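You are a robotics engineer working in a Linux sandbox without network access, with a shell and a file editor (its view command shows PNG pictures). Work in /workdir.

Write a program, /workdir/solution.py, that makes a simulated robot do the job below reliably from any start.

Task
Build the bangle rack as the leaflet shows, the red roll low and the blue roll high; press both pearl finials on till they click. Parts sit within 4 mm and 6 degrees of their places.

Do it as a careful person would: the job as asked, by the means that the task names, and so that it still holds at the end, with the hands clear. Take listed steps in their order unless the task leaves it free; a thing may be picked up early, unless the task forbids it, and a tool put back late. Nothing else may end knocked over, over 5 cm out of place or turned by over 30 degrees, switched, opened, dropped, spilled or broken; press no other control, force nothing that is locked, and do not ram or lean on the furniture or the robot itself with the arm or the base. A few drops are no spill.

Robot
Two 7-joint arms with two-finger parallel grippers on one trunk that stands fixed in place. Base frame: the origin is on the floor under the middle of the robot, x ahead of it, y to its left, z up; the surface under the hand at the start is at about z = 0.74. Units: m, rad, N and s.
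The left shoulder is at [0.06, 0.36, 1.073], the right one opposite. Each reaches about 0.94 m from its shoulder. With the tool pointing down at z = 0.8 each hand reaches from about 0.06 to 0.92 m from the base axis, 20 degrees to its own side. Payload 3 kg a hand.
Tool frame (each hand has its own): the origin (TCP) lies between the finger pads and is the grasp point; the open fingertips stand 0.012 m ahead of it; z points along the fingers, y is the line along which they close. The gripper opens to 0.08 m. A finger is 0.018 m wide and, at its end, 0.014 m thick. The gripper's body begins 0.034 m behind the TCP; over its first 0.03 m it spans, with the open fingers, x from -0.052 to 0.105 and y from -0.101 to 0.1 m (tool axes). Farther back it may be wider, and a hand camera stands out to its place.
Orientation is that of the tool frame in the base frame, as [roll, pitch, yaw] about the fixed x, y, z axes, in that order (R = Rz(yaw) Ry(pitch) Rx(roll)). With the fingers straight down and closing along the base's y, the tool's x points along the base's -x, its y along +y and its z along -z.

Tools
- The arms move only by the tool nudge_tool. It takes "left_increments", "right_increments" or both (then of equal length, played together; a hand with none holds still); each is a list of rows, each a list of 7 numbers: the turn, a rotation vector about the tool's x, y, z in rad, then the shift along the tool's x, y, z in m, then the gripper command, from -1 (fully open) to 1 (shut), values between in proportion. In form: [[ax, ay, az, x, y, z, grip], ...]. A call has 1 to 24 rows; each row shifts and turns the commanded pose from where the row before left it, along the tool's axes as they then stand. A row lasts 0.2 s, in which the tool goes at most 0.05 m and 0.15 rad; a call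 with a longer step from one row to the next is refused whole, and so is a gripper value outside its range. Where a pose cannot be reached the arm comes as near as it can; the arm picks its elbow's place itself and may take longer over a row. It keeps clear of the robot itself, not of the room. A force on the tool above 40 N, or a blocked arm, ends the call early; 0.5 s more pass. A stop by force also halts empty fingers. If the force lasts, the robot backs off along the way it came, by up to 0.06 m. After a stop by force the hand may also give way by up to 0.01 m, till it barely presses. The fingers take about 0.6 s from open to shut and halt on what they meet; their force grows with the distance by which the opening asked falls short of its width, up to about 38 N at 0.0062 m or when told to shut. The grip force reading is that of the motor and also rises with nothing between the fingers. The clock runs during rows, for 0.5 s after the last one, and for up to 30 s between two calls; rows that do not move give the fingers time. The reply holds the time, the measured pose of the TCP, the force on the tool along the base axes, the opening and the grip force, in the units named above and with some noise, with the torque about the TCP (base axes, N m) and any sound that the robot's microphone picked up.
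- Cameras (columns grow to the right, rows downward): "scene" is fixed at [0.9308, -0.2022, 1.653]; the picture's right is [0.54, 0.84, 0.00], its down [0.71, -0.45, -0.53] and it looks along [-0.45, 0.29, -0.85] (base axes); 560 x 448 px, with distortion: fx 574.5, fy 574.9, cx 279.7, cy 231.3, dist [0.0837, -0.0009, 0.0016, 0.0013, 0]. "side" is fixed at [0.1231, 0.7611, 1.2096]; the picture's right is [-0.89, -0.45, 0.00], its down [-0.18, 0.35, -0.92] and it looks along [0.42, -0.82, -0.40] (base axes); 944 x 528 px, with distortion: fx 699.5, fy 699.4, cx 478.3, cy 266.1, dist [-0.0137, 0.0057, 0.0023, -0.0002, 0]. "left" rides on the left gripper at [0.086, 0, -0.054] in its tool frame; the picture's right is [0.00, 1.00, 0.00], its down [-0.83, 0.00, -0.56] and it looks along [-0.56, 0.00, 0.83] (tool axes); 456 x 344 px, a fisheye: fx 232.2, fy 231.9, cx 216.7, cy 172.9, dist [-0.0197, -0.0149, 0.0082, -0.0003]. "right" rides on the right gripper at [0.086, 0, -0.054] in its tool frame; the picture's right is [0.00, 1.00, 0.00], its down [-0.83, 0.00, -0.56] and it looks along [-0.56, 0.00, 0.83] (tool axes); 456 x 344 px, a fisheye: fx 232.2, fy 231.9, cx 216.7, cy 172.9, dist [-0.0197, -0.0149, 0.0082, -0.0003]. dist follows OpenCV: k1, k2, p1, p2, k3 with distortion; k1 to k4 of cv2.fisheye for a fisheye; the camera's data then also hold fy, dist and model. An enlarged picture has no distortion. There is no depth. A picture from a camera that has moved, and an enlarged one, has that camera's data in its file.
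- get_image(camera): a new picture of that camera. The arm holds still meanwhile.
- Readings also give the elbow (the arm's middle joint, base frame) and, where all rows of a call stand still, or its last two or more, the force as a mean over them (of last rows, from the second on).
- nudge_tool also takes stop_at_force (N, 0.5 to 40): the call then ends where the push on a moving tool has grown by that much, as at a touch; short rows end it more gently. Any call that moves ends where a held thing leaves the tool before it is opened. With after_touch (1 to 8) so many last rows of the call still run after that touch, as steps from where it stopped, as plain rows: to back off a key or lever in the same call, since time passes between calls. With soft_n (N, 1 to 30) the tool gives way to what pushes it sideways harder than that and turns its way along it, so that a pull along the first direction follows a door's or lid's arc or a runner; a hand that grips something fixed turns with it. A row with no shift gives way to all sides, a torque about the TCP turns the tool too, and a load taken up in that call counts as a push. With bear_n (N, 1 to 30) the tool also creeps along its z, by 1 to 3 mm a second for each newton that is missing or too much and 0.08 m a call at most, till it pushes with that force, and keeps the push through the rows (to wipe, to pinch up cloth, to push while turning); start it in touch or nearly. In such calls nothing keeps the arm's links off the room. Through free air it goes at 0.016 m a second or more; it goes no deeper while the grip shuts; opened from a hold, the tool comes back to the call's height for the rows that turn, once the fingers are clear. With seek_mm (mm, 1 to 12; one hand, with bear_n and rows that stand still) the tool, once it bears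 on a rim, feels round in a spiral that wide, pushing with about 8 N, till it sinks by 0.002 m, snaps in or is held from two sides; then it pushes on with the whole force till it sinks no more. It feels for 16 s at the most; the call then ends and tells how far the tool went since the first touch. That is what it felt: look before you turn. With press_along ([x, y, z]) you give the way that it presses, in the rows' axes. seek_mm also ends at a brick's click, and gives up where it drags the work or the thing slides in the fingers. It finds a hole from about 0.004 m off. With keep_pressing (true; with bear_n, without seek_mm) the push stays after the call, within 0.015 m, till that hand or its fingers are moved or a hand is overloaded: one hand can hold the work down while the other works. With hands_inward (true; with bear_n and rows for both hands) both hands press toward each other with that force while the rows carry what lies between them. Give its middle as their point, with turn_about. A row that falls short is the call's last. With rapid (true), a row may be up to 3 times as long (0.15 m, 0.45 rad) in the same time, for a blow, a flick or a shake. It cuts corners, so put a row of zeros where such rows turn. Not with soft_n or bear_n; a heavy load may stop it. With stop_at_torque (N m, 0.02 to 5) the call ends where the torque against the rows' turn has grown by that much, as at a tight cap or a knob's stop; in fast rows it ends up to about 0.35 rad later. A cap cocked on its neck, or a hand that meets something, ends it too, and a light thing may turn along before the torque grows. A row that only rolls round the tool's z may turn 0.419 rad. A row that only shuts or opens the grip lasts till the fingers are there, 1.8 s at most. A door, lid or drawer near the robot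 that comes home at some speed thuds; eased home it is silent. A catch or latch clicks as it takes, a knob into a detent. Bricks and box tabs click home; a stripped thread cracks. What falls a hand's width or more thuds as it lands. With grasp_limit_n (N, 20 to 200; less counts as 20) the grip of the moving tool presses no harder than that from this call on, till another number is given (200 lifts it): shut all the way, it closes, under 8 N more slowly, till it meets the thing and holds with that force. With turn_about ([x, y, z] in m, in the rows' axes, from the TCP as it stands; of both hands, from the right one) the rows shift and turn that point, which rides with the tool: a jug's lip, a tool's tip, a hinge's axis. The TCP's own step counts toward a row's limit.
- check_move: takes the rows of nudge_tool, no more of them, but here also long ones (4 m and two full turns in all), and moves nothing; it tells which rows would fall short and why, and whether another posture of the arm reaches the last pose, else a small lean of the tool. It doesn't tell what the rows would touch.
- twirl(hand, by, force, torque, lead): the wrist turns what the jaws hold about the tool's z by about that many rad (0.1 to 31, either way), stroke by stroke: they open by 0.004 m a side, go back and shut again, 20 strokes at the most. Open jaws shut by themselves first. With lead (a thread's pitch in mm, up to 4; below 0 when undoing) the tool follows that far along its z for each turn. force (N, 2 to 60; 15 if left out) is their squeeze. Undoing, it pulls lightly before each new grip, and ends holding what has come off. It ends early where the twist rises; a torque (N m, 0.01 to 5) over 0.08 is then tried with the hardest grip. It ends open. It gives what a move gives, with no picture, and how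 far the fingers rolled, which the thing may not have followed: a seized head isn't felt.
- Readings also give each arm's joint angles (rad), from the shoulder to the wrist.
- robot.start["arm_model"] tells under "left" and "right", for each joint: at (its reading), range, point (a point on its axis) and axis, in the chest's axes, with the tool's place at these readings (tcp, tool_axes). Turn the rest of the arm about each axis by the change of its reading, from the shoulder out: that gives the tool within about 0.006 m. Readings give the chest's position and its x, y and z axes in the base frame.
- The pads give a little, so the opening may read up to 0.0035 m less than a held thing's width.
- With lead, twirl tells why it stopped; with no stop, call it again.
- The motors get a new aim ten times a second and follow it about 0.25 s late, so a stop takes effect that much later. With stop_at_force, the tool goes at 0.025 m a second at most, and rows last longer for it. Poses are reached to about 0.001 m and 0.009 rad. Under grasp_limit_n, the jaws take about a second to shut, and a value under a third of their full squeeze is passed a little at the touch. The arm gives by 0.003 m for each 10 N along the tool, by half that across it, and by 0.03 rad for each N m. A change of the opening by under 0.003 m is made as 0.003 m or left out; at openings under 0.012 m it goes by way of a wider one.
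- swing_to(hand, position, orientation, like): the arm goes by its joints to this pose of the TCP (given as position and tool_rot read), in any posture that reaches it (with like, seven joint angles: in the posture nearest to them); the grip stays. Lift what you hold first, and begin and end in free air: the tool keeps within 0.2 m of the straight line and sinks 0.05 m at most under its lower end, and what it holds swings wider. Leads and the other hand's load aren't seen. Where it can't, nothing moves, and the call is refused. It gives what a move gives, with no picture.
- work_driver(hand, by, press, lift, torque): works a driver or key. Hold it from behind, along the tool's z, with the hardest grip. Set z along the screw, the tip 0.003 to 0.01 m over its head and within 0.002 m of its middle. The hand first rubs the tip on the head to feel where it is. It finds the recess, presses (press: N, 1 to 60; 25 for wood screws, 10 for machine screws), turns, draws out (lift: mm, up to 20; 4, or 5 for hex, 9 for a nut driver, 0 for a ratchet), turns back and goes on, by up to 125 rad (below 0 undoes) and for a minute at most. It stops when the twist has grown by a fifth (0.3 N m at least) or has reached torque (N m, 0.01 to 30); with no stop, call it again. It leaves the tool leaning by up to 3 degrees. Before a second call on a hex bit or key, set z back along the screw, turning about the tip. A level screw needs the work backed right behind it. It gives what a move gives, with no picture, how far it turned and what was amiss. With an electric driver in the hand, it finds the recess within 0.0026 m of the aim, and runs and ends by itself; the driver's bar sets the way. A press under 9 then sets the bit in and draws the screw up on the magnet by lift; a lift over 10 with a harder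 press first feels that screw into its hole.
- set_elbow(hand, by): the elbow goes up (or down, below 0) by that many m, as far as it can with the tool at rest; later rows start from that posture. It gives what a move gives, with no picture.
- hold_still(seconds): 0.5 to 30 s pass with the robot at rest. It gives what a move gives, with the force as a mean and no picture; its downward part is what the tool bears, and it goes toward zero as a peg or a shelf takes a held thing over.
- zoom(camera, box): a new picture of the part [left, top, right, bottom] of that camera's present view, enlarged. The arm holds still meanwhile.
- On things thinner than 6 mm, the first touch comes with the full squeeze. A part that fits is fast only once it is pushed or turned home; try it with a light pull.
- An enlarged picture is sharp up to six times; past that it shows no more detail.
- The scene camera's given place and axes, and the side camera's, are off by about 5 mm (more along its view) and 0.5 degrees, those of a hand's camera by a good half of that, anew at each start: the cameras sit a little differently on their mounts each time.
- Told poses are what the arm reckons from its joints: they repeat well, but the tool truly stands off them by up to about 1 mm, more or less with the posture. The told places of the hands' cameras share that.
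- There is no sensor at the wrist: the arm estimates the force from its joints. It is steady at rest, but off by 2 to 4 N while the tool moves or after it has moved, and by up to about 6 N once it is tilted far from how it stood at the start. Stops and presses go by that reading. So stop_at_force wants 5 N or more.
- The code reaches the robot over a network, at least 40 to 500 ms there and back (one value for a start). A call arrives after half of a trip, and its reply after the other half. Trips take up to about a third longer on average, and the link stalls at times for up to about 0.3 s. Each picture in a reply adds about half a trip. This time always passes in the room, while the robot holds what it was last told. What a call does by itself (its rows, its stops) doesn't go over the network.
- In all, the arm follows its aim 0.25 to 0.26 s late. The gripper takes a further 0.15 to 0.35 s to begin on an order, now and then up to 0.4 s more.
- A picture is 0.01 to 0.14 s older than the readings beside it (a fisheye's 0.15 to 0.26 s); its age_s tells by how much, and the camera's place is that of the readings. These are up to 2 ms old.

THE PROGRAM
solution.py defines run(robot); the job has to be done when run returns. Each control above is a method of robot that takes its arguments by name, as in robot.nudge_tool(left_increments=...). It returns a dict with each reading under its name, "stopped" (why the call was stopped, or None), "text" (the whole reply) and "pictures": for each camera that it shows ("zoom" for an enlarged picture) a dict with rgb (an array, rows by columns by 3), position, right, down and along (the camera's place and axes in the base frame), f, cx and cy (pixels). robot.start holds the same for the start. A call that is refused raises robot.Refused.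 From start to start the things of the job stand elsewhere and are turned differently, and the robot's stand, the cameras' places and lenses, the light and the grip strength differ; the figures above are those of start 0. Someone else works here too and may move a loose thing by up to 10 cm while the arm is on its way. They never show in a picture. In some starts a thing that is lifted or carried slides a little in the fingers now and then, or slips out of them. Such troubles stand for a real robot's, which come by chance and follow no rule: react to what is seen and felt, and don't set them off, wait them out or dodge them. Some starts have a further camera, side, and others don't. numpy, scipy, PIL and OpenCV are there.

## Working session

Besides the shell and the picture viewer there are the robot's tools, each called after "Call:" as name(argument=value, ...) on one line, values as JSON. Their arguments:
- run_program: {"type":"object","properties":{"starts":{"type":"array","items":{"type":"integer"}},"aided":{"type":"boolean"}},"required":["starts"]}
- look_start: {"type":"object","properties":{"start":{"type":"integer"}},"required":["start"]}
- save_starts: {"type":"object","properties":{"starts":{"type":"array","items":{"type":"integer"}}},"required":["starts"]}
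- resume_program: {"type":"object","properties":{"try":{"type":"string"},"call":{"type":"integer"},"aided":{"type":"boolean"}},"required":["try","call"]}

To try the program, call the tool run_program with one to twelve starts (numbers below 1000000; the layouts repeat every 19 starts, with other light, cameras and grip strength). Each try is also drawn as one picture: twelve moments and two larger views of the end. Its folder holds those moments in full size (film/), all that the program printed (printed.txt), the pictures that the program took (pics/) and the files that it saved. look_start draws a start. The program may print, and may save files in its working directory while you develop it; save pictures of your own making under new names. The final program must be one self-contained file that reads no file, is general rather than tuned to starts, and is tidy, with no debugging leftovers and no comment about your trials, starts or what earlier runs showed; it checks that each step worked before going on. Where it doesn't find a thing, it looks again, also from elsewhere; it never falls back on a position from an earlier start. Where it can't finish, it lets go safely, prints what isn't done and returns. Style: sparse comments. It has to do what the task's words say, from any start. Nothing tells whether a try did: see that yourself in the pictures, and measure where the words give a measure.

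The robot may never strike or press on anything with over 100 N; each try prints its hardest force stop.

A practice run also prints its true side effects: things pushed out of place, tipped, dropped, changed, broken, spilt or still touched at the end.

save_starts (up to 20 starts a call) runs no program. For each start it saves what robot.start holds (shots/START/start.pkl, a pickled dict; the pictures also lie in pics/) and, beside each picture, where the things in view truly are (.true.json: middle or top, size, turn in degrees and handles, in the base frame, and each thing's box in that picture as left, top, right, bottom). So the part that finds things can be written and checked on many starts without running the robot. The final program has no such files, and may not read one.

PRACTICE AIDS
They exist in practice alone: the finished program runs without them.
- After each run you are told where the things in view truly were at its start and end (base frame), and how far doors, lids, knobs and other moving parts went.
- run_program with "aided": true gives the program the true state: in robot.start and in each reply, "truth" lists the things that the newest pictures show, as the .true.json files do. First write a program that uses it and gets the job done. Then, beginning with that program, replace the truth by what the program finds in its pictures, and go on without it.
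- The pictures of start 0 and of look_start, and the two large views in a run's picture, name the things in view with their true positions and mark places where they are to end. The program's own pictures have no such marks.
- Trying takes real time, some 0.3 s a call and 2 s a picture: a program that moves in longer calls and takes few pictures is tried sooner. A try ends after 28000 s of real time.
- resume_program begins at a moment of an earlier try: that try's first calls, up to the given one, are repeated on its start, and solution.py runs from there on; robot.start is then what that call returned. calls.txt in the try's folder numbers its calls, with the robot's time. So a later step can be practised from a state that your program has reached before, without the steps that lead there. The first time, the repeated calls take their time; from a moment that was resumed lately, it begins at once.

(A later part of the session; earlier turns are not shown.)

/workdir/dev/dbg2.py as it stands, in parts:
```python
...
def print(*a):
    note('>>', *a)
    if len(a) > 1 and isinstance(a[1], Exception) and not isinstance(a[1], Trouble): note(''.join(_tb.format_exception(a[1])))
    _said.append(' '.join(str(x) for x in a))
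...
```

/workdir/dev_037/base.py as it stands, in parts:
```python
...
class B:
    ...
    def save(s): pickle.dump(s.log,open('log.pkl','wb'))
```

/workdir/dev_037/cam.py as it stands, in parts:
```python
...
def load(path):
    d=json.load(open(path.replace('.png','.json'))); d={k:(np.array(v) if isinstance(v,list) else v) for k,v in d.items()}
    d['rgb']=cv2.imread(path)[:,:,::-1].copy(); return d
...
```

```bash
cd /workdir; sed -n 2113,2406p solution.py
```

```text
    def seen_goal(self, goal):
        """The goal as this hand's camera finds it from the parts that make it."""
        arm, part = self.held
        ends = [end for end in self.ends if end.done and not isinstance(part, End)]
        if isinstance(part, Finial):
            ends = [end for end in ends if end.side * goal[1, 3] > 0]
        things = [(END, end.goals[0]) for end in ends] or [(PLINTH, np.eye(4))]
        points = np.concatenate([apply(T, shape.points) for shape, T in things])
        near = points[norm(points - goal[:3, 3], axis=1) < (0.04 if isinstance(part, Finial) else 0.1)]
        view = arm.look(near, 90)
        sigma = [0.0015, 0.0015, 0.0006, 0.003, 0.003, 0.005]
        fit = fit_group([view], things, pose(goal[:3, 3]), sigma, 2 * MM, self.others(*ends))
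        return fit.motion @ goal if fit.share > 0.5 else goal

    def put_in(self, headroom):
        part = self.held[1]
        self.lower_in(self.bring([[(0, T) for T in part.goals]], part.entry + headroom))

    def lower_in(self, goal):
        """Lowers the held part into a slot or onto a peg, by feel if it keeps landing on the rim."""
        arm, part = self.held
        for by_feel in (False, False, True, True):
            self.check_hold()
            seen = self.seen_goal(goal)
            hand = seen @ inv(self.grip)
            arm.go(raised(hand, max(arm.goal[2, 3] - hand[2, 3], part.entry + 0.005)), raised(hand, part.entry + 0.005))
            self.rig.settle()
            arm.touch(raised(hand, -0.005), 8)
            if by_feel and isinstance(part, (End, Finial)) and arm.tool[2, 3] > hand[2, 3] + 4 * MM:
                arm.seek(10, 3 * MM)
            self.check_hold()
            if part.middle[2] - apply(seen, part.shape.points)[:, 2].mean() < part.sunk or self.clicked():
                return
            arm.go(raised(arm.tool, 0.012))
        if part is self.rail:  # an end may have been pulled up, so both are looked at anew
            for end in self.ends:
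                end.done = False
        raise Trouble('the %s does not go into its place' % part.name)

    def recover(self):
        """After a trouble: leaves nothing in the fingers and gets the hands up."""
        for arm in self.arms:
            if arm.astray():
                arm.lose_aim()
        if self.held:
            arm, part = self.held
            part.pose = arm.tool @ self.grip
            if part.held_by(arm):
                try:
                    arm.go(raised(arm.goal, 0.02))
                    self.check_hold()
                    self.set_down()
                except Trouble:
                    if self.held and part.held_by(arm):
                        arm.touch(raised(arm.tool, TABLE - arm.tool[2, 3]), 6)
            if self.held:
                self.held = None
                arm.jaws(arm.width + 0.02)
                part.lose()
        for arm in self.arms:
            arm.rise()

    def free(self, part, places):
        """Those of the (cost, pose) places that no loose part is near; one that was tried before costs more."""
        built = [other for other in self.parts if other.done]
        poses = np.array([T for _, T in places])
        gaps = part.shape.boxes.clearance(poses, self.others(part, *built) + self.keep_clear, 0.07)
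        gaps[part.shape.boxes.clearance(poses, self.others(part) + self.leaflet) < -2.5 * MM] = 0
        costs = np.array([cost for cost, _ in places]) + 20 * (0.07 - gaps)
        for rest in part.rests:
            same_tilt = np.abs(poses[:, 2, 2] - rest[2, 2]) < 0.01
            costs += 2 * same_tilt * (norm(poses[:, :3, 3] - rest[:3, 3], axis=1) < 0.05)
        return [(cost, T) for cost, T, gap in zip(costs, poses, gaps) if gap > 0.015]

    def resting_places(self, part):
        places = self.free(part, part.resting_places(all(end.done for end in self.ends)))
        upright = [(cost, T) for cost, T in places if T[2, 2] > 0.9]

        def stays_flat(T):
            laid = copy.copy(part)
            laid.pose = T
            return isinstance(part, Plate) and abs(T[2, 2]) < 0.1 and not self.plan(laid, upright, self.obstacles(part))

        return [(cost + 6 * stays_flat(T), T) for cost, T in places]

    def plan(self, part, goals, obstacles):
        grasps = open_grasps(part, part.grasps(), obstacles)
        plan = best_plan(self.arms, part, grasps, goals, obstacles)
        if isinstance(part, Finial) and (plan is None or plan.cost > 2.5 and part.tilt < 0.3):
            grasps += open_grasps(part, tight_grasps(part.middle, obstacles), obstacles, SLANT)
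            plan = best_plan(self.arms, part, grasps, goals, obstacles)
        return plan

    def plan_aside(self, part, built=(), gone=()):
        """The plan to move the part to a free place, now or once some parts are built in or taken away."""
        obstacles = sum((other.shape.boxes.at(other.goals[0]) for other in built), self.obstacles(part, *built, *gone))
        return self.plan(part, self.resting_places(part), obstacles)

    def in_the_way(self, part):
        """What has to go for the part to be taken: a loose part, or the last ones of a rack that shuts it in."""
        loose = [other for other in self.parts if other is not part and other.pose is not None and not other.done]
        upper = [other for other in self.parts[4:1:-1] if other is not part and other.done]
        ends = [end for end in self.ends if end is not part and end.done and end.side in self.bare_sides()]
        choices = [[other] for other in loose] + [upper[:count + 1] for count in range(len(upper))]
        choices += [upper + [end] for end in ends] + [upper + ends] * (len(ends) > 1)
        return next((gone for gone in choices if self.plan_aside(part, gone=gone) and self.plan_aside(gone[0])), [])

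    def make_room(self, part):
        self.keep_clear = Boxes.of((-70, 70, -70, 70, -300, 300)).at(pose(part.middle))
        for other in self.in_the_way(part):
            self.locate(other)
            self.set_aside(other, False)
            self.locate(other)
        self.keep_clear = Boxes()
        self.locate(part)

    def sweep(self, part):
        """Slides a part out of a narrow place with the shut fingertips; tells whether there is a way to."""
        plan = best_sweep(self.arms, part, self.obstacles(part)) if len(part.sweeps) < 5 else None
        if plan is None:
            return False
        arm, back = plan.arm, pose((0, 0, -APPROACH - SLANT))
        part.sweeps.append(plan.hand)
        self.travel(arm, raised(plan.hand @ back, 0.015))
        arm.jaws(0)
        arm.go(plan.hand @ back)
        if not arm.touch(plan.hand, 7) or norm(arm.tool[:3, 3] - plan.hand[:3, 3]) < 2.5 * MM:
            if isinstance(part, Plate):
                arm.move(plan.goal @ inv(plan.hand) @ arm.goal, step=0.003, bear_n=7)
                arm.lose_aim()
            else:
                arm.touch(plan.goal, 7)
            part.pose = pose((*(arm.tool - plan.hand)[:2, 3], 0)) @ part.pose
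        arm.go(arm.goal @ back)
        self.follow_board()
        return True

    def set_aside(self, part, make_room=True):
        plan = self.plan_aside(part)
        if (plan is None or part.eludes()) and self.sweep(part):
            return
        if plan is None and make_room:
            self.make_room(part)
            plan = self.plan_aside(part)
        if plan is None:
            raise Trouble('there is no room to take the %s' % part.name)
        part.done = False
        self.take(part, plan)
        self.set_down()
        self.follow_board()

    def bare_sides(self):
        return [s for s in (1, -1) if not any(f.done and f.middle[1] * s > 0 for f in self.finials)]

    def free_pegs(self):
        return [placed(PEG[0], s * SLOT_Y, SEAT + END_TOP + PEARL_FLAT, yaw) for s in self.bare_sides() for yaw in YAWS]

    def plan_build(self, part):
        return self.plan(part, [(0, T) for T in part.goals], self.obstacles(part))

    def clear_ahead(self):
        """Moves loose parts out of places where the growing rack would shut them in."""
        for part in self.rolls + self.finials:
            steps = [other for other in self.parts[:min(self.parts.index(part), 5)] if not other.done]
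            if part.done or not steps:
                continue
            if part.pose is None:
                self.locate(part)

            def cost_after(count):
                plan = self.plan_aside(part, steps[:count])
                return plan.cost if plan else np.inf

            now = cost_after(0)
            if now + 1 < cost_after(len(steps)) and all(now < cost_after(n) + 0.5 for n in range(1, len(steps))):
                self.locate(part)
                self.set_aside(part)
                self.locate(part)

    def build(self, part):
        for _ in range(8):
            if part is not self.next_part():
                return
            self.locate(part)
            if self.sits(part):
                return
            plan = self.plan_build(part)
            if plan is None:
                self.set_aside(part)
                continue
            part.rests.clear()
            self.take(part, plan)
            self.put_in(SAG)
            self.let_go()
        raise Trouble('the %s does not get into its place' % part.name)

    def sits(self, part):
        part.done = part.off(part.goals) < part.slack
        return part.done

    def mount(self, part):
        """Turns a finial till it stands free on its flat, sets it on a peg and presses it till it clicks."""
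        part.goals, forces = self.free_pegs(), [34, 25]
        for _ in range(9):
            if part is not self.next_part():
                return
            self.locate(part)
            self.rig.sounds.clear()
            stands = part.tilt < 0.3 and self.obstacles(part).distance(part.middle[None] + [0, 0, 0.004])[0] > 10 * MM
            plan = self.plan_build(part) if stands else None
            if plan:
                self.take(part, plan)
                self.put_in(0.014)
                if not self.clicked():
                    plan.arm.jaws(0)
                    plan.arm.push(raised(plan.arm.goal, -0.012), 24)
                self.let_go()
            elif part.tilt > 0.3 or part.off(part.goals) > part.slack:
                self.set_aside(part)
            elif forces:
                self.press_on(part, forces.pop())
            else:
                self.doubts.append('a finial is pressed on its peg, but no click was heard')
                break
            if self.clicked():
                break
        else:
            raise Trouble('a finial does not get onto its peg')
        part.pose, part.done = min(part.goals, key=lambda T: part.off([T])), True
        self.rig.sounds.clear()

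    def press_on(self, part, force):
        peg = min(part.goals, key=lambda T: part.off([T]))[:3, 3]
        tops = [hand_pose(peg + [0, 0, PEARL_R + TIP], yaw) for yaw in YAWS[::3]]
        arm, top = min(product(self.arms, tops), key=lambda option: strain(*option) + option[0].parked)
        self.travel(arm, raised(top, 0.02))
        arm.jaws(0)
        arm.push(raised(top, -0.014), force)
        arm.go(raised(top, 0.02))

    def clicked(self):
        return any(word in sound for sound in self.rig.sounds for word in ('snap', 'click'))

    def inspect(self):
        """Looks the rack over, more closely where in doubt, and marks the parts that have left their places."""
        self.follow_board()
        view = self.overview((0.03, 0), np.concatenate([part.points for part in self.parts]) * [1.15, 1.15, 1])
        for part in self.parts[2:]:
            before = part.pose
            if not (view and part.follow(view, self.obstacles(part), 3 * MM) and self.sits(part)):
                part.pose = before
                part.done = self.study(part) and self.sits(part)

    def attempt(self, step, tries):
        for count in range(1, tries + 1):
            try:
                if count > 1:
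                    self.recover()
                    self.follow_board()
                return step()
            except MISHAPS as trouble:
                print('trouble:', trouble)
        raise Trouble('gave up after %d tries' % tries)

    def next_part(self):
        return next((part for part in self.parts if not part.done), None)

    def complete(self):
        for part in islice(iter(self.next_part, None), 20):
            if isinstance(part, Finial):
                self.attempt(lambda: self.mount(part), 6)
            else:
                self.attempt(self.clear_ahead, 4)
                self.attempt(lambda: self.build(part), 6)

    def run(self):
        self.attempt(self.find_board, 2)
        for arm in self.arms:
            self.attempt(lambda: self.calibrate(arm), 3)
        self.attempt(self.survey, 3)
        self.complete()
        self.attempt(self.inspect, 2)
        self.complete()


def run(robot):
    job = Job(robot)
    for step in [job.run, job.recover] + [arm.park for arm in job.arms]:
        try:
            step()
        except MISHAPS as trouble:
            print('stopped:', trouble)
    missing = [part.name for part in job.parts if not part.done] + job.doubts
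    print('not done: ' + ', '.join(missing) if missing else 'the rack is built')
```

```bash
cd /workdir; grep -n "^def best_plan" -A62 solution.py; grep -n "^def strain" -A40 solution.py; ls runs/050_start50002/pics | sed -n 1,400p | tr '\n' ' '
```

```text
1706:def best_plan(arms, part, grasps, goals, obstacles, held=False):
1707-    """The best way to move the part with one of the grasps to one of the (cost, pose) goals, or None."""
1708-    if not (grasps and goals):
1709-        return None
1710-    costs, hands, openings = columns(grasps)
1711-    extras, goals = columns(goals)
1712-    grips = inv([part.pose if held else part.gripped(hand) for hand in hands]) @ hands
1713-    releases = part.width_in(hands) + part.play
1714-    body = gripper(releases.min())
1715-    tilts, lows = [np.transpose([measure(goal @ grips) for goal in goals]) for measure in (tilt_of, body.lowest)]
1716-    turns = np.arccos(np.clip((np.trace(goals @ inv(part.pose), axis1=1, axis2=2) - 2) / 2, -1, 1))
1717-    totals = costs[:, None] + extras + 0.5 * tilts + 0.15 * turns + norm(goals[:, :3, 3] - part.middle, axis=1)
1718-    i, j = np.nonzero((tilts < part.most_tilt) & (lows > TABLE - 0.6 * MM))
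1719-    order = np.argsort(totals[i, j])[:6000]
1720-    best, bound, strains = None, np.inf, {}
1721-
1722-    def known_strain(arm, T):
1723-        key = arm.name, tuple(np.round(T[:3] * [8, 8, 8, 100]).ravel())
1724-        if key not in strains:
1725-            strains[key] = strain(arm, T)
1726-        return strains[key]
1727-
1728-    for first in range(0, len(order), 150):
1729-        a, b = i[order[first:first + 150]], j[order[first:first + 150]]
1730-        if totals[a[0], b[0]] >= bound:
1731-            break
1732-        puts = goals[b] @ grips[a]
1733-        for total, put, g, k in zip(totals[a, b] + room_costs(puts, releases[a], obstacles), puts, a, b):
1734-            for arm in arms:
1735-                cost = total
1736-                for hand in [put] if held else [hands[g], put]:
1737-                    cost += known_strain(arm, hand) if cost < bound else 0
1738-                if cost < bound:
1739-                    best, bound = Plan(cost, arm, hands[g], openings[g], goals[k]), cost - 0.05
1740-    return best
1741-
1742-
1743-def best_sweep(arms, part, obstacles):
1744-    """The best way to slide a part along its floor to where the open hand fits round it, or None."""
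1745-    options = []
1746-    for way, length in product(YAWS, (0.03, 0.04, 0.05, 0.08, 0.11)):
1747-        ahead = placed(0, 0, 0, way)[:3, 0]
1748-        steps = np.linspace(0, length, 19)[:, None] * ahead
1749-        to_brink = ahead[0] < -0.01 and part.middle[0] + steps[-1, 0] < TABLE_FRONT + 0.02
1750-        if to_brink or not part.can_slide(steps, obstacles):
1751-            continue
1752-        opening, later = part.later_grasps(steps[-1])
1753-        room = np.mean(gripper(opening).clearance(later, obstacles, 2 * MM) > MM)
1754-        if room == 0:
1755-            continue
1756-        costs, hands = columns(part.sweeping_poses(way))
1757-        for step in steps[::3]:
1758-            fits = gripper(0).clearance(pose(step) @ hands, obstacles, 2 * MM) > 0.3 * MM
1759-            costs, hands = costs[fits], hands[fits]
1760-        goals = pose(steps[-1]) @ hands
1761-        costs += 10 * length - 3 * room + 2 * repeats(hands, part.sweeps, 0.015)
1762-        costs += room_costs(hands, 0, obstacles, SLANT) + room_costs(goals, 0, obstacles, SLANT)
1763-        options += zip(costs, hands, goals)
1764-    plans = [Plan(cost + strain(arm, hand), arm, hand, 0, goal)
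1765-             for cost, hand, goal in sorted(options, key=lambda option: option[0])[:30] for arm in arms]
1766-    return min([plan for plan in plans if plan.cost < np.inf], key=lambda plan: plan.cost, default=None)
1767-
1768-
1673:def strain(arm, hand):
1674-    """A cost for how awkward a pose is for the arm; inf where it is out of reach or too near the other arm."""
1675-    q = arm.posture(hand)
1676-    above = None if q is None else arm.posture(raised(hand, max(0.06, HIGH - hand[2, 3])))
1677-    if above is None:
1678-        return np.inf
1679-    other = next(other for other in arm.rig.arms if other is not arm)
1680-    spine = np.concatenate([arm.chain.spine(q), arm.chain.spine(above)])
1681-    apart = norm(spine[:, None] - other.spine_at_rest, axis=2).min()
1682-    if apart < 0.245 or WALL_AND_SILL.distance(apply(inv(arm.eye.board), spine)).min() < 0.08:
1683-        return np.inf
1684-    return (0.6 * max(0, arm.twist(hand) - 1.7) + 2 * max(0, 1.0 - q[3]) + max(0, 0.4 - q[5])
1685-            + 6 * max(0, 0.33 - apart) + 2 * max(0, -hand[1, 3] * arm.side))
1686-
1687-
1688-def repeats(hands, earlier, within):
1689-    """How many of the earlier poses each of these is like."""
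1690-    return sum((np.abs(hands - T)[:, :3].max(1) < [0.3, 0.3, 0.3, within]).all(1) for T in earlier)
1691-
1692-
1693-def open_grasps(part, grasps, obstacles, slant=0.0):
1694-    """Those of the (cost, hand's pose, opening) grasps that have room."""
1695-    if not grasps:
1696-        return []
1697-    costs, hands, openings = columns(grasps)
1698-    costs, widths = costs + room_costs(hands, openings, obstacles, slant), part.width_in(hands)
1699-    for width in set(widths):
1700-        i = np.flatnonzero((widths == width) & np.isfinite(costs))
1701-        costs[i] += np.where(gripper(width).clearance(hands[i], obstacles, 2 * MM) > -0.6 * MM, 0, np.inf)
1702-    costs += 1.5 * repeats(hands, part.failed_grasps, 0.008)
1703-    return [grasp for grasp in zip(costs, hands, openings) if np.isfinite(grasp[0])]
1704-
1705-
1706-def best_plan(arms, part, grasps, goals, obstacles, held=False):
1707-    """The best way to move the part with one of the grasps to one of the (cost, pose) goals, or None."""
1708-    if not (grasps and goals):
1709-        return None
1710-    costs, hands, openings = columns(grasps)
1711-    extras, goals = columns(goals)
1712-    grips = inv([part.pose if held else part.gripped(hand) for hand in hands]) @ hands
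1713-    releases = part.width_in(hands) + part.play
000_left.json 000_left.png 000_right.json 000_right.png 000_scene.json 000_scene.png 000_side.json 000_side.png 005_scene.json 005_scene.png 009_left.json 009_left.png 010_zoom.json 010_zoom.png 013_zoom.json 013_zoom.png 017_zoom.json 017_zoom.png 021_zoom.json 021_zoom.png 025_zoom.json 025_zoom.png 040_left.json 040_left.png 044_left.json 044_left.png 049_right.json 049_right.png 050_zoom.json 050_zoom.png 054_zoom.json 054_zoom.png 058_zoom.json 058_zoom.png 062_zoom.json 062_zoom.png 066_zoom.json 066_zoom.png 081_right.json 081_right.png 084_right.json 084_right.png 088_zoom.json 088_zoom.png 094_zoom.json 094_zoom.png 100_zoom.json 100_zoom.png 106_zoom.json 106_zoom.png 110_zoom.json 110_zoom.png 117_zoom.json 117_zoom.png 124_zoom.json 124_zoom.png 131_zoom.json 131_zoom.png 134_zoom.json 134_zoom.png 135_zoom.json 135_zoom.png 142_zoom.json 142_zoom.png 151_zoom.json 151_zoom.png 156_zoom.json 156_zoom.png 162_zoom.json 162_zoom.png 168_zoom.json 168_zoom.png 174_zoom.json 174_zoom.png 181_zoom.json 181_zoom.png 186_zoom.json 186_zoom.png 187_zoom.json 187_zoom.png 193_zoom.json 193_zoom.png 202_zoom.json 202_zoom.png 208_zoom.json 208_zoom.png 213_zoom.json 213_zoom.png 219_zoom.json 219_zoom.png 227_zoom.json 227_zoom.png 233_zoom.json 233_zoom.png 236_zoom.json 236_zoom.png 240_zoom.json 240_zoom.png 249_left.json 249_left.png 253_zoom.json 253_zoom.png 256_zoom.json 256_zoom.png 259_zoom.json 259_zoom.png 264_zoom.json 264_zoom.png 270_zoom.json 270_zoom.png 273_zoom.json 273_zoom.png 277_zoom.json 277_zoom.png 287_left.json 287_left.png 290_zoom.json 290_zoom.png 294_zoom.json 294_zoom.png 297_zoom.json 297_zoom.png 303_zoom.json 303_zoom.png 310_zoom.json 310_zoom.png 313_zoom.json 313_zoom.png 314_zoom.json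 314_zoom.png 320_zoom.json 320_zoom.png 328_zoom.json 328_zoom.png 331_zoom.json 331_zoom.png 336_zoom.json 336_zoom.png 342_zoom.json 342_zoom.png 348_zoom.json 348_zoom.png 354_zoom.json 354_zoom.png 358_zoom.json 358_zoom.png 359_zoom.json 359_zoom.png 365_zoom.json 365_zoom.png 373_zoom.json 373_zoom.png 378_zoom.json 378_zoom.png 385_zoom.json 385_zoom.png 390_zoom.json 390_zoom.png 396_zoom.json 396_zoom.png 403_zoom.json 403_zoom.png 406_zoom.json 406_zoom.png 407_zoom.json 407_zoom.png 413_zoom.json 413_zoom.png 420_zoom.json 420_zoom.png 424_zoom.json 424_zoom.png 428_zoom.json 428_zoom.png 433_zoom.json 433_zoom.png 437_zoom.json 437_zoom.png 443_zoom.json 443_zoom.png 447_zoom.json 447_zoom.png 448_zoom.json 448_zoom.png 454_zoom.json 454_zoom.png 464_zoom.json 464_zoom.png 470_zoom.json 470_zoom.png 477_zoom.json 477_zoom.png 483_zoom.json 483_zoom.png 486_zoom.json 486_zoom.png 487_zoom.json 487_zoom.png 494_zoom.json 494_zoom.png 503_left.json 503_left.png 506_zoom.json 506_zoom.png 
```

```bash
cd /workdir; python3 - <<'E'
from PIL import Image, ImageDraw
import json
names='208_zoom 213_zoom 219_zoom 227_zoom 233_zoom 236_zoom 240_zoom 253_zoom 256_zoom 259_zoom 264_zoom 270_zoom 273_zoom 277_zoom 297_zoom 303_zoom 310_zoom 313_zoom'.split()
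W,H=320,260
sh=Image.new('RGB',(W*6,H*3))
for i,n in enumerate(names):
    im=Image.open(f'runs/050_start50002/pics/{n}.png'); im.thumbnail((W,H))
    ImageDraw.Draw(im).text((2,2),n,fill=(255,255,0))
    sh.paste(im,((i%6)*W,(i//6)*H))
    j=json.load(open(f'runs/050_start50002/pics/{n}.json'))
    print(n,{k:j[k] for k in j if k in('position','along','t','camera')})
sh.save('/tmp/s.png')
E
```

```text
208_zoom {'position': [0.5104, 0.0076, 1.0338], 'along': [0.2811, -0.4869, -0.827]}
213_zoom {'position': [0.4789, -0.2284, 0.976], 'along': [0.0054, 0.5592, -0.829]}
219_zoom {'position': [0.3096, -0.0638, 0.9759], 'along': [0.5599, 0.0028, -0.8285]}
227_zoom {'position': [0.4767, 0.04, 0.8672], 'along': [0.0113, -0.5631, -0.8263]}
233_zoom {'position': [0.4774, 0.0409, 0.8517], 'along': [0.0068, -0.5618, -0.8272]}
236_zoom {'position': [0.4774, 0.0407, 0.8722], 'along': [0.0069, -0.5616, -0.8274]}
240_zoom {'position': [0.6097, 0.0293, 0.9612], 'along': [0.2847, -0.5609, -0.7774]}
253_zoom {'position': [0.7787, 0.013, 1.1153], 'along': [-0.4868, -0.2806, -0.8272]}
256_zoom {'position': [0.448, -0.0303, 1.0678], 'along': [0.5448, -0.1456, -0.8258]}
259_zoom {'position': [0.5906, 0.0976, 1.0983], 'along': [0.149, -0.5468, -0.8238]}
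264_zoom {'position': [0.6524, 0.0293, 0.9865], 'along': [-0.1828, -0.5622, -0.8066]}
270_zoom {'position': [0.6478, 0.0292, 0.9708], 'along': [-0.204, -0.5682, -0.7972]}
273_zoom {'position': [0.6474, 0.0294, 0.9907], 'along': [-0.2041, -0.5682, -0.7972]}
277_zoom {'position': [0.6493, 0.0295, 0.9581], 'along': [-0.2833, -0.568, -0.7727]}
297_zoom {'position': [0.5482, 0.0817, 1.0975], 'along': [0.2829, -0.4854, -0.8273]}
303_zoom {'position': [0.6758, -0.171, 0.9776], 'along': [-0.4194, 0.5653, -0.7104]}
310_zoom {'position': [0.6597, -0.1711, 0.9643], 'along': [-0.4136, 0.5684, -0.7111]}
313_zoom {'position': [0.5878, -0.1604, 0.9565], 'along': [-0.0038, 0.5742, -0.8186]}
```

View /tmp/s.png

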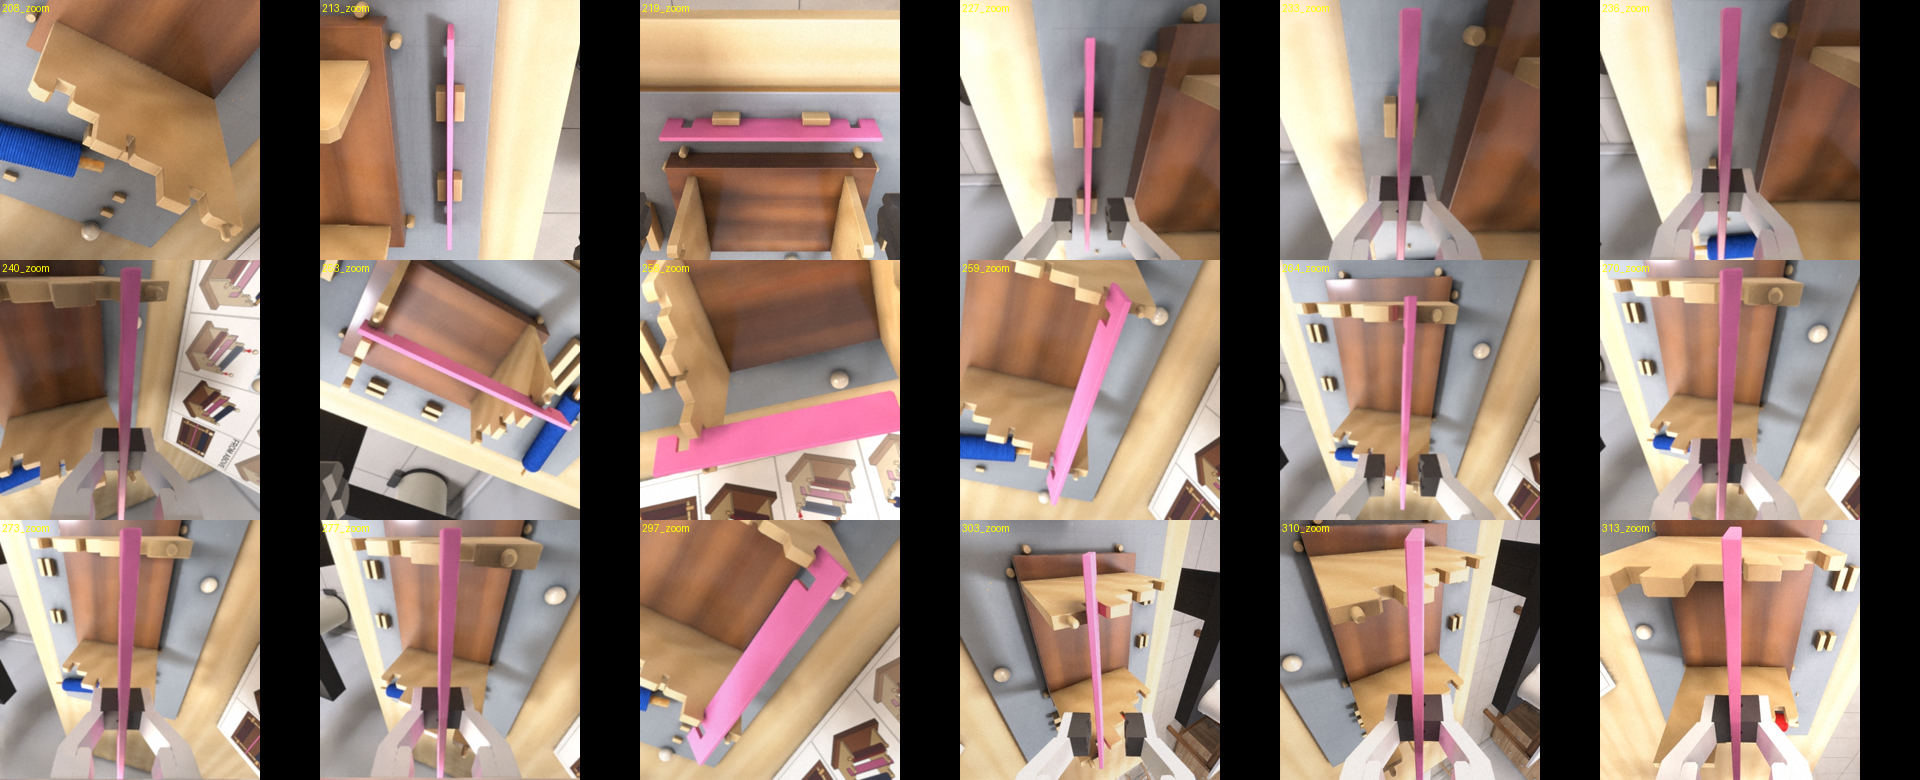

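```bash
cd /workdir; grep -n "    def posture" -B2 -A32 solution.py; grep -n "^class Chain" -A75 solution.py; grep -n "^def room_costs" -A22 solution.py; grep -n "spine_at_rest" solution.py; cat dev/mk.sh; ls dev
```

```text
1041-        return [[float(v) for v in (*turn_of(s), *s[:3, 3], self.squeeze)] for s in steps]
1042-
1043:    def posture(self, T):
1044-        return self.chain.solve(self.eye.board @ T)
1045-
1046-    def easy_way(self, targets):
1047-        """Whether the wrist can follow these poses without the elbow having to swing out."""
1048-        poses = self.path(self.goal, targets, 0.1, 0.2)
1049-        if tilt_of(poses).max() < 0.3:
1050-            return True
1051-        joints = [self.posture(T) for T in poses]
1052-        return all(q is not None and q[5] > 0.2 for q in joints) and (np.abs(np.diff(joints, axis=0)) < 0.7).all()
1053-
1054-    def swing(self, T):
1055-        """By the joints to a pose high over the work, which also brings the elbow back up."""
1056-        q, aim = self.posture(T), self.eye.board @ T
1057-        if q is None:
1058-            return self.go(T)
1059-        self.rig.settled = self.parked = False
1060-        try:
1061-            reply = self.rig.call('swing_to', hand=self.name, position=aim[:3, 3].tolist(), like=q.tolist(),
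1062-                                  orientation=Rotation.from_matrix(aim[:3, :3]).as_euler('xyz').tolist())
1063-        except Trouble:
1064-            return self.go(T)
1065-        self.lose_aim()
1066-        if reply['stopped']:
1067-            raise Trouble('the %s arm was stopped: %s' % (self.name, reply['stopped']))
1068-
1069-    def send(self, rows, **options):
1070-        self.rig.settled = self.parked = False
1071-        return self.rig.call('nudge_tool', **{self.name + '_increments': rows}, **options)
1072-
1073-    def move(self, *targets, step=0.035, turn=0.14, **options):
1074-        """Through the targets; gives the reason if the move was stopped."""
1075-        poses = self.path(self.goal, targets, step, turn)
837:class Chain:
838-    """An arm's joints, for choosing postures."""
839-
840-    def __init__(self, model, chest):
841-        self.rest = np.array(model['at'])
842-        self.low, self.high = np.array(model['range']).T + np.outer([1, -1], [0.12] * 6 + [0.5])
843-        self.points = apply(chest, model['point'])
844-        self.axes = unit(np.array(model['axis']) @ chest[:3, :3].T)
845-        self.tool = chest @ frame(model['tool_axes'], model['tcp'])
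846-
847-    def forward(self, q):
848-        turns = Rotation.from_rotvec(self.axes * (q - self.rest)[:, None]).as_matrix()
849-        T, step, points, axes = np.eye(4), np.eye(4), [], []
850-        for R, p, a in zip(turns, self.points, self.axes):
851-            points.append(T[:3, :3] @ p + T[:3, 3])
852-            axes.append(T[:3, :3] @ a)
853-            step[:3, :3], step[:3, 3] = R, p - R @ p
854-            T = T @ step
855-        return T @ self.tool, np.array(points), np.array(axes)
856-
857-    def spine(self, q):
858-        """Points along the arm, from its foot to the fingers."""
859-        tool, joints, _ = self.forward(q)
860-        corners = [joints[1] - (0, 0, 0.3), *joints[[1, 3, 5, 6]], tool[:3, 3]]
861-        return np.concatenate([np.linspace(a, b, 6) for a, b in zip(corners, corners[1:])])
862-
863-    def solve(self, T, swivels=(0.0, 0.35, -0.35)):
864-        """Joint angles with the elbow up, or None."""
865-        out = T[:3, 3] - 0.15 * T[:3, 2] - self.points[0]
866-        if norm(out) > 0.85:
867-            return None
868-        free, middle = [0, 1, 3, 4, 5, 6], (self.low[6] + self.high[6]) / 2
869-        for swivel in swivels:
870-            q = np.array([np.arctan2(out[1], out[0]) * self.axes[0, 2], 0.2, swivel, 2.0, 0, 0.9, 0])
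871-            now, _, axes = self.forward(q)
872-            q[6] = turn_of(T[:3, :3] @ now[:3, :3].T) @ axes[6]
873-            for _ in range(30):
874-                now, points, axes = self.forward(q)
875-                miss = np.concatenate([T[:3, 3] - now[:3, 3], 0.3 * turn_of(T[:3, :3] @ now[:3, :3].T)])
876-                if norm(miss) < 0.5 * MM:
877-                    break
878-                J = np.concatenate([np.cross(axes, now[:3, 3] - points), 0.3 * axes], 1)[free].T
879-                step = J.T @ np.linalg.solve(J @ J.T + 2e-4 * np.eye(6), miss)
880-                q[free] += step / max(1, np.abs(step).max() / 0.5)
881-                q[6] = wrap(q[6] - middle) + middle
882-            in_range = (q > self.low).all() and (q < self.high).all() and q[3] > 0.65 and abs(q[4]) < 1.6
883-            if in_range and norm(miss) < 0.5 * MM:
884-                return q
885-        return None
886-
887-
888-class Rig:
889-    """The link to the robot, with its newest readings."""
890-
891-    def __init__(self, robot):
892-        self.robot = robot
893-        self.state = dict(robot.start)
894-        self.scene = Eye('scene', robot.start['pictures']['scene'])
895-        self.arms = [Arm(self, 'left', 1), Arm(self, 'right', -1)]
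896-        self.settled = False
897-        self.sounds = []
898-
899-    def call(self, control, **arguments):
900-        try:
901-            reply = getattr(self.robot, control)(**arguments)
902-        except self.robot.Refused as refusal:
903-            raise Trouble('%s was refused: %s' % (control, refusal))
904-        if 'left_position' in reply:
905-            self.state.update(reply)
906-        self.sounds += [line for line in reply['text'].splitlines() if line.startswith('heard')]
907-        return reply
908-
909-    def settle(self, seconds=0.5):
910-        self.call('hold_still', seconds=seconds)
911-        self.settled = True
912-        for arm in self.arms:
1626:def room_costs(hands, openings, obstacles, slant=0.0):
1627-    """A cost for how tight it is for the open hand to get to each pose and away; inf where it can't."""
1628-    costs, openings = np.full(len(hands), np.inf), np.broadcast_to(openings, len(hands))
1629-    for opening in set(openings):
1630-        body, i = gripper(opening), np.flatnonzero(openings == opening)
1631-        i = i[body.clearance(hands[i], obstacles, 2 * MM) > -0.6 * MM]
1632-        gap = body.clearance(way_out(hands[i], slant), obstacles, 5 * MM).min(0)
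1633-        costs[i] = np.where(gap > 0.3 * MM, 3 * np.clip(1 - gap / (4 * MM), 0, 1) ** 1.5, np.inf)
1634-    return costs
1635-
1636-
1637-def tight_grasps(middle, obstacles, opening=0.024):
1638-    """Grasps on a finial in a narrow place: for each yaw the roomiest of a grid, bettered by a random search."""
1639-    random, span = np.random.default_rng(1), np.array([PI / 24, 0.35, 0.8, 6.5 * MM, 2 * MM])
1640-    grid = span * list(product([0], [0], np.linspace(-1, 1, 25), np.linspace(-1, 1, 5), [-0.7]))
1641-    grasps = []
1642-    for yaw in YAWS:
1643-        tries = grid
1644-        for spread in (0.6, 0.25, 0.1, 0):
1645-            hands = np.array([hand_pose(middle, yaw + t[0], t[1:3]) @ pose((t[3], 0, t[4] - 7.5 * MM)) for t in tries])
1646-            ways = [hands @ pose((0, 0, -back)) for back in (0, 0.02, SLANT)]
1647-            gaps = gripper(opening).clearance(ways, obstacles, 3 * MM).min(0)
1648-            costs = 0.5 + np.abs(tries) @ [0, 3, 1, 150, 0] - 100 * tries[:, 4]
947:        self.spine_at_rest = self.chain.spine(self.chain.solve(self.rest))
1681:    apart = norm(spine[:, None] - other.spine_at_rest, axis=2).min()
cd /workdir/dev; cat s1_geom.py s2_see.py s2b_find.py s3_arm.py s4_parts.py s5_job.py > final.py; cat final.py dbg.py dbg2.py $1 > ../solution.py; python3 -m py_compile ../solution.py
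P.pkl
b1.py
b2.py
b3.py
bak
base.py
cam.py
dbg.py
dbg2.py
drop.py
e1.py
e10.py
e11.py
e12.py
e13.py
e14.py
e2.py
e3.py
e4.py
e5.py
e6.py
e7.py
e8.py
e9.py
ed.py
ends037.png
extra.py
fb.py
fb2.py
fin.pkl
fin2.pkl
fin3.pkl
final.py
final_029.py
final_037.py
final_050.py
leaf.py
lib.py
m1.py
m2.py
m3.py
mk.sh
o0.txt
o1.txt
o2.txt
o3.txt
only.py
p1.py
p10.py
p11.py
p12.py
p13.py
p2.py
p3.py
p4.py
p5.py
p6.py
p7.py
p8.py
p9.py
res.py
rows9.txt
s1_geom.py
s2_see.py
s2b_find.py
s3_arm.py
s4_parts.py
s5_job.py
sc0.png
sc1.png
sc2.png
sd0.png
sd1.png
sd2.png
sd3.png
sheet.py
sheet2.py
shove.py
slip.py
solution_017.py
stress.py
t1.py
t10.py
t11.py
t12.py
t13.py
t14.py
t14b.py
t15.py
t16.py
t17.py
t2.py
t20.py
t21.py
t22.py
t23.py
t24.py
t25.py
t26.py
t27.py
t28.py
t29.py
t3.py
t30.py
t31.py
t32.py
t33.py
t34.py
t35.py
t36.py
t37.py
t38.py
t39.py
t4.py
t40.py
t41.py
t42.py
t43.py
t44.py
t45.py
t46.py
t47.py
t48.py
t5.py
t50.py
t51.py
t52.py
t53.py
t54.py
t55.py
t56.py
t57.py
t58.py
t6.py
t60.py
t61.py
t62.py
t63.py
t64.py
t65.py
t66.py
t67.py
t68.py
t69.py
t7.py
t70.py
t8.py
t9.py
v.png
v1.py
v2003.png
```

Call:
save_starts(starts=[50002])

```text
shots/50002: start.pkl, pics/000_scene.true.json, pics/000_right.true.json, pics/000_left.true.json, pics/000_side.true.json
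```

```bash
cd /workdir; sed -n 913,1040p solution.py; cat dev/lib.py | head -60; grep -n "class Rail" -A60 solution.py
```

```text
            arm.correct_aim()

    def picture(self, eye, box=None):
        if not self.settled:
            self.settle()
        if box is None:
            picture = self.call('get_image', camera=eye.name)['pictures'][eye.name]
        else:
            picture = self.call('zoom', camera=eye.name, box=[int(v) for v in box])['pictures']['zoom']
        hands, told = Boxes(), None
        for arm in self.arms:
            if arm.eye is eye:
                told = arm.told @ arm.camera_in_tool
            hands += gripper(arm.width, camera=arm.eye is not eye).at(arm.tool)
        return View(eye, picture, hands, told)

    def close_up(self, eye, camera, points, least):
        """An enlarged picture that holds the points; camera is the eye's present pose."""
        q = lens(eye.first, apply(inv(camera), np.reshape(points, (-1, 3))))
        size = np.array(eye.first['rgb'].shape[1::-1])
        middle = np.clip((q.min(0) + q.max(0)) / 2, least / 2, size - least / 2)
        half = np.maximum((q.max(0) - q.min(0)) / 2 + 3, least / 2)
        return self.picture(eye, [*np.maximum(middle - half, 0), *np.minimum(middle + half, size)])


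class Arm:
    def __init__(self, rig, name, side):
        self.rig, self.name, self.side = rig, name, side
        self.eye = Eye(name, rig.state['pictures'][name])
        self.aim, self.doubt, self.in_air = None, None, False
        self.lose_aim()
        self.camera_in_tool = inv(self.told) @ told_pose(self.eye.first)
        self.chain = Chain(rig.state['arm_model'][name], frame(rig.state['chest axes'], rig.state['chest position']))
        self.rest = hand_pose((0.42, 0.38 * side, BOARD_HEIGHT + 0.33))
        self.spine_at_rest = self.chain.spine(self.chain.solve(self.rest))
        self.squeeze = -1.0
        self.parked = self.calibrated = False

    def read(self, what):
        return self.rig.state[self.name + '_' + what]

    @property
    def told(self):
        T = np.eye(4)
        T[:3, :3], T[:3, 3] = Rotation.from_euler('xyz', self.read('tool_rot')).as_matrix(), self.read('position')
        return T

    @property
    def tool(self):
        return inv(self.eye.board) @ self.told

    @property
    def goal(self):
        return inv(self.eye.board) @ self.aim

    @property
    def width(self):
        return self.read('width')

    @property
    def force(self):
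        return np.array(self.read('contact_force'))

    def sight(self):
        """How an error of the whole commanded path shows at the tool."""
        H = np.eye(6)
        H[:3, 3:] = np.cross(np.eye(3), self.aim[:3, 3]).T
        return H

    def lose_aim(self):
        self.aim = self.told
        back = inv(self.sight())
        self.doubt = back @ np.diag([1.5 * MM] * 3 + [0.006] * 3) ** 2 @ back.T
        self.in_air = False

    def correct_aim(self):
        """The robot does not tell its commanded pose, so it is filtered from the readings at rest."""
        if not self.in_air or self.astray():
            return
        self.in_air = False
        H = self.sight()
        off = np.concatenate([self.told[:3, 3] - self.aim[:3, 3], turn_of(self.told @ inv(self.aim))])
        gain = self.doubt @ H.T @ inv(H @ self.doubt @ H.T + np.diag([0.5 * MM] * 3 + [0.004] * 3) ** 2)
        self.aim = pose6(gain @ off) @ self.aim
        self.doubt = self.doubt - gain @ H @ self.doubt + np.diag([0.05 * MM] * 3 + [1e-4] * 3) ** 2

    def camera_at(self, T):
        return T @ self.camera_in_tool @ self.eye.mount

    def viewpoint(self, target, yaw, elevation, distance, aside=0.0):
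        """The hand's pose from which its camera looks along yaw and down at the target."""
        ray = np.array([np.cos(yaw) * np.cos(elevation), np.sin(yaw) * np.cos(elevation), -np.sin(elevation)])
        T = hand_pose((0, 0, 0), yaw + aside, (0, max(elevation - 1.05, 0) + min(elevation - 0.7, 0)))
        return pose(target - distance * ray - self.camera_at(T)[:3, 3]) @ T

    def look(self, points=None, least=60):
        if points is None:
            return self.rig.picture(self.eye)
        return self.rig.close_up(self.eye, self.camera_at(self.tool), points, least)

    def coordinates(self, T):
        """Place, yaw and lean of a pose, with the yaw counted within the wrist's range."""
        M = T @ inv(DOWN)
        q = Rotation.from_matrix(M[:3, :3]).as_quat()
        yaw = 2 * np.arctan2(q[2], q[3])
        lean = turn_of(placed(0, 0, 0, -yaw) @ M)[:2]
        middle = self.easy_yaw(T[:3, 3])
        return np.array([*T[:3, 3], middle + wrap(yaw - middle), *lean])

    def easy_yaw(self, p):
        out = p - apply(inv(self.eye.board), self.chain.points[0])
        return np.arctan2(out[1], out[0]) - 0.8 * self.side

    def twist(self, T):
        return abs(self.coordinates(T)[3] - self.easy_yaw(T[:3, 3]))

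    def path(self, start, targets, step, turn):
        poses = []
        a = self.coordinates(start)
        for target in targets:
            b = self.coordinates(target)
            n = int(max(1, np.ceil(norm(b[:3] - a[:3]) / step), np.ceil(norm(b[3:] - a[3:]) / turn)))
            poses += [hand_pose(c[:3], c[3], c[4:]) for c in np.linspace(a, b, n + 1)[1:]]
            a = b
        return poses

    def rows(self, poses):
        steps = [inv(a) @ b for a, b in zip([self.goal] + poses, poses)]
import pickle,json,time,glob,sys
for _f in ['/workdir/dev/'+n+'.py' for n in 's1_geom s2_see s2b_find s3_arm s4_parts s5_job'.split()]: exec(compile(open(_f).read(),_f,'exec'))
np.set_printoptions(suppress=True,linewidth=200)
def fmt(T): return '%s %s' % (np.round(T[:3, 3] * 1e3, 1), np.round(turn_of(T) * 1e3))
def log_of(run): return pickle.load(open(glob.glob(f'/workdir/runs/{run}*/log.pkl')[0],'rb'))
def view_of(l,eye=None):
    if eye is None:
        eye=Eye(l['cam'],None); eye.board=l['board']; eye.mount=l['mount']
    v=View(eye,l['picture'],Boxes(*l['hands']),l.get('told'))
    return v
def sheet(ims,cols,name='/workdir/dev/v.png',size=None):
    ims=[np.clip(i,0,255).astype(np.uint8) for i in ims]
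    if size: ims=[cv2.resize(i,(int(i.shape[1]*size/i.shape[0]),size),interpolation=cv2.INTER_AREA) for i in ims]
    h=max(i.shape[0] for i in ims); w=max(i.shape[1] for i in ims)
    ims=[np.pad(i,((0,h-i.shape[0]),(0,w-i.shape[1]),(0,0))) for i in ims]
    while len(ims)%cols: ims.append(ims[0]*0)
    cv2.imwrite(name,np.vstack([np.hstack(ims[i:i+cols]) for i in range(0,len(ims),cols)])[:,:,::-1])
def draw(v,items,up=1):
    im=cv2.resize(v.rgb.astype(np.uint8),None,fx=up,fy=up,interpolation=cv2.INTER_CUBIC)
    for sh,T in items:
        eye=apply(inv(T),v.place); P=sh.outline(eye)[0]; P=P[sh.visible(eye)]
        for q in v.project(apply(T,P)):
            if abs(q).max()<3000: cv2.circle(im,tuple(np.round(((q+0.5)*up-0.5)*16).astype(int)),16,(0,255,0),-1,cv2.LINE_AA,4)
    return im
class FakeRobot:
    def __init__(s,n): s.start=pickle.load(open(f'/workdir/shots/{n}/start.pkl','rb'))
def truth_of(n): return json.load(open(glob.glob(f'/workdir/shots/{n}/**/*scene.true.json',recursive=True)[0]))
def load(run,s): return pickle.load(open(f'/workdir/runs/{run}_start{s}/log.pkl','rb'))
1418:class Rail(Plate):
1419-    shape, colour, thickness, breadth, play = RAIL, 'pink', 4 * MM, 28 * MM, 16 * MM
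1420-    entry, slack, sunk = 2 * RAIL_NOTCH, 4 * MM, 8 * MM
1421-    sigma = [0.005, 0.003, 0.002, 0.04, 0.01, 0.02]
1422-    hand_sigma = [0.001, 0.001, 0.01, 0.005, 0.04, 0.005]
1423-    slides = np.arange(0, 22, 7) * MM
1424-    twins = [np.eye(4), pose(r=(PI, 0, 0))]
1425-    goals = [placed(0, 0, SEAT + RAIL_FLOOR - RAIL_NOTCH, yaw) for yaw in (-PI / 2, PI / 2)]
1426-    homes = [placed(-0.11, 0, 0, yaw) for yaw in (-PI / 2, PI / 2)]
1427-    spots = np.array([0, 12, -12, 25, -25, 50, -50, 87, -87]) * MM
1428-    edge_spots, edge_way = [(20 * abs(x), (x, 0, 0.014)) for x in spots], (0, 0, 1)
1429-
1430-    def variants(self, guess):
1431-        """It may lie farther along itself, or stand upright in its holder."""
1432-        along, *beside = apply(inv(self.homes[0]), guess[:3, 3])
1433-        upright = [self.homes[0] @ pose((along + x * MM, 0, 0)) for x in (-10, 0, 10) if norm(beside) < 10 * MM]
1434-        return [guess @ pose((x * MM, 0, 0)) for x in (-24, -12, 12, 24)] + upright
1435-
1436-    def look_alikes(self, fit):
1437-        """Upside down or, if it fits poorly, rolled any way about its length."""
1438-        rolls = [(PI, 0)] if fit.share > 0.85 else product(YAWS[::2], (0, 8 * MM))
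1439-        return [raised(fit.pose, up) @ turn_about((0, 0, RAIL_NOTCH), (roll, 0, 0)) for roll, up in rolls]
1440-
1441-    def hinged(self, angle):
1442-        """A turn about its lower edge, in its own frame."""
1443-        return turn_about((0, 0, self.breadth * (self.pose[2, 2] < 0)), (angle, 0, 0))
1444-
1445-    def skew(self, hand):
1446-        _, across, up = hand[:3, 1] @ self.pose[:3, :3]
1447-        return np.arctan(up / across) if abs(across) > 0.7 else 0.0
1448-
1449-    def gripped(self, hand):
1450-        return self.pose @ self.hinged(self.skew(hand))
1451-
1452-    def holds(self):
1453-        """Where it lies aslant, also with the hand more upright than it, so that the jaws raise it as they shut."""
1454-        holds = [(30 * z + 60 * max(0, z - 0.022) + 20 * abs(x - 0.012) + 3 * abs(lean),
1455-                  hand_pose((0, 0, z), yaw) @ pose((x, 0, 0), (0, lean, 0)))
1456-                 for z in (0.016, 0.019, 0.022, 0.028, 0.035) for x in (0.012, 0, -0.012, 0.035, -0.035, -0.055)
1457-                 for yaw in (0, PI) for lean in (0, 0.3, -0.3)]
1458-        flip = pose((0, 0, self.breadth), (PI, 0, 0))
1459-        if self.pose[2, 2] < 0.97:
1460-            holds += [(cost + 1.5, flip @ hand) for cost, hand in holds] + self.edge_holds((-0.25, 0, 0.4))
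1461-        slant = -np.arctan2(self.pose[2, 1] * np.sign(self.pose[2, 2]), abs(self.pose[2, 2]))
1462-        from_above = flip if self.pose[2, 2] < 0 else np.eye(4)
1463-        holds += [(3 + 3 * skew + 30 * z + 10 * abs(x),
1464-                   self.hinged(np.sign(slant) * skew) @ from_above @ hand_pose((x, 0, z), yaw))
1465-                  for skew in (0.25, 0.5, 0.7) if skew < abs(slant) < 1.25
1466-                  for z in (0.019, 0.023, 0.028) for x in self.spots for yaw in (0, PI)]
1467-        return holds
1468-
1469-    def resting_places(self, on_rack):
1470-        """In its holder; leaning in the blue roll's notches, to get at its faces; upside down and about to lie flat."""
1471-        x, floor = ROLL_NOTCH['blue']
1472-        leaning = [(2, pose((x - 2.3 * MM * way, y, SEAT + floor + MM), (0, 0.35 * way, 0)) @ placed(0, 0, 0, yaw))
1473-                   for way in (1, -1) for y in (0.012, -0.012) for yaw in (-PI / 2, PI / 2)]
1474-        toppling = [(10, placed(x, y, TABLE + 27.4 * MM, yaw) @ pose(r=(PI + 0.3, 0, 0)))
1475-                    for x, y in TABLE_SPOTS for yaw in YAWS[::3]]
1476-        return [(0, T) for T in self.homes] + (leaning if on_rack else []) + self.flat_rests() + toppling
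1477-
1478-
```

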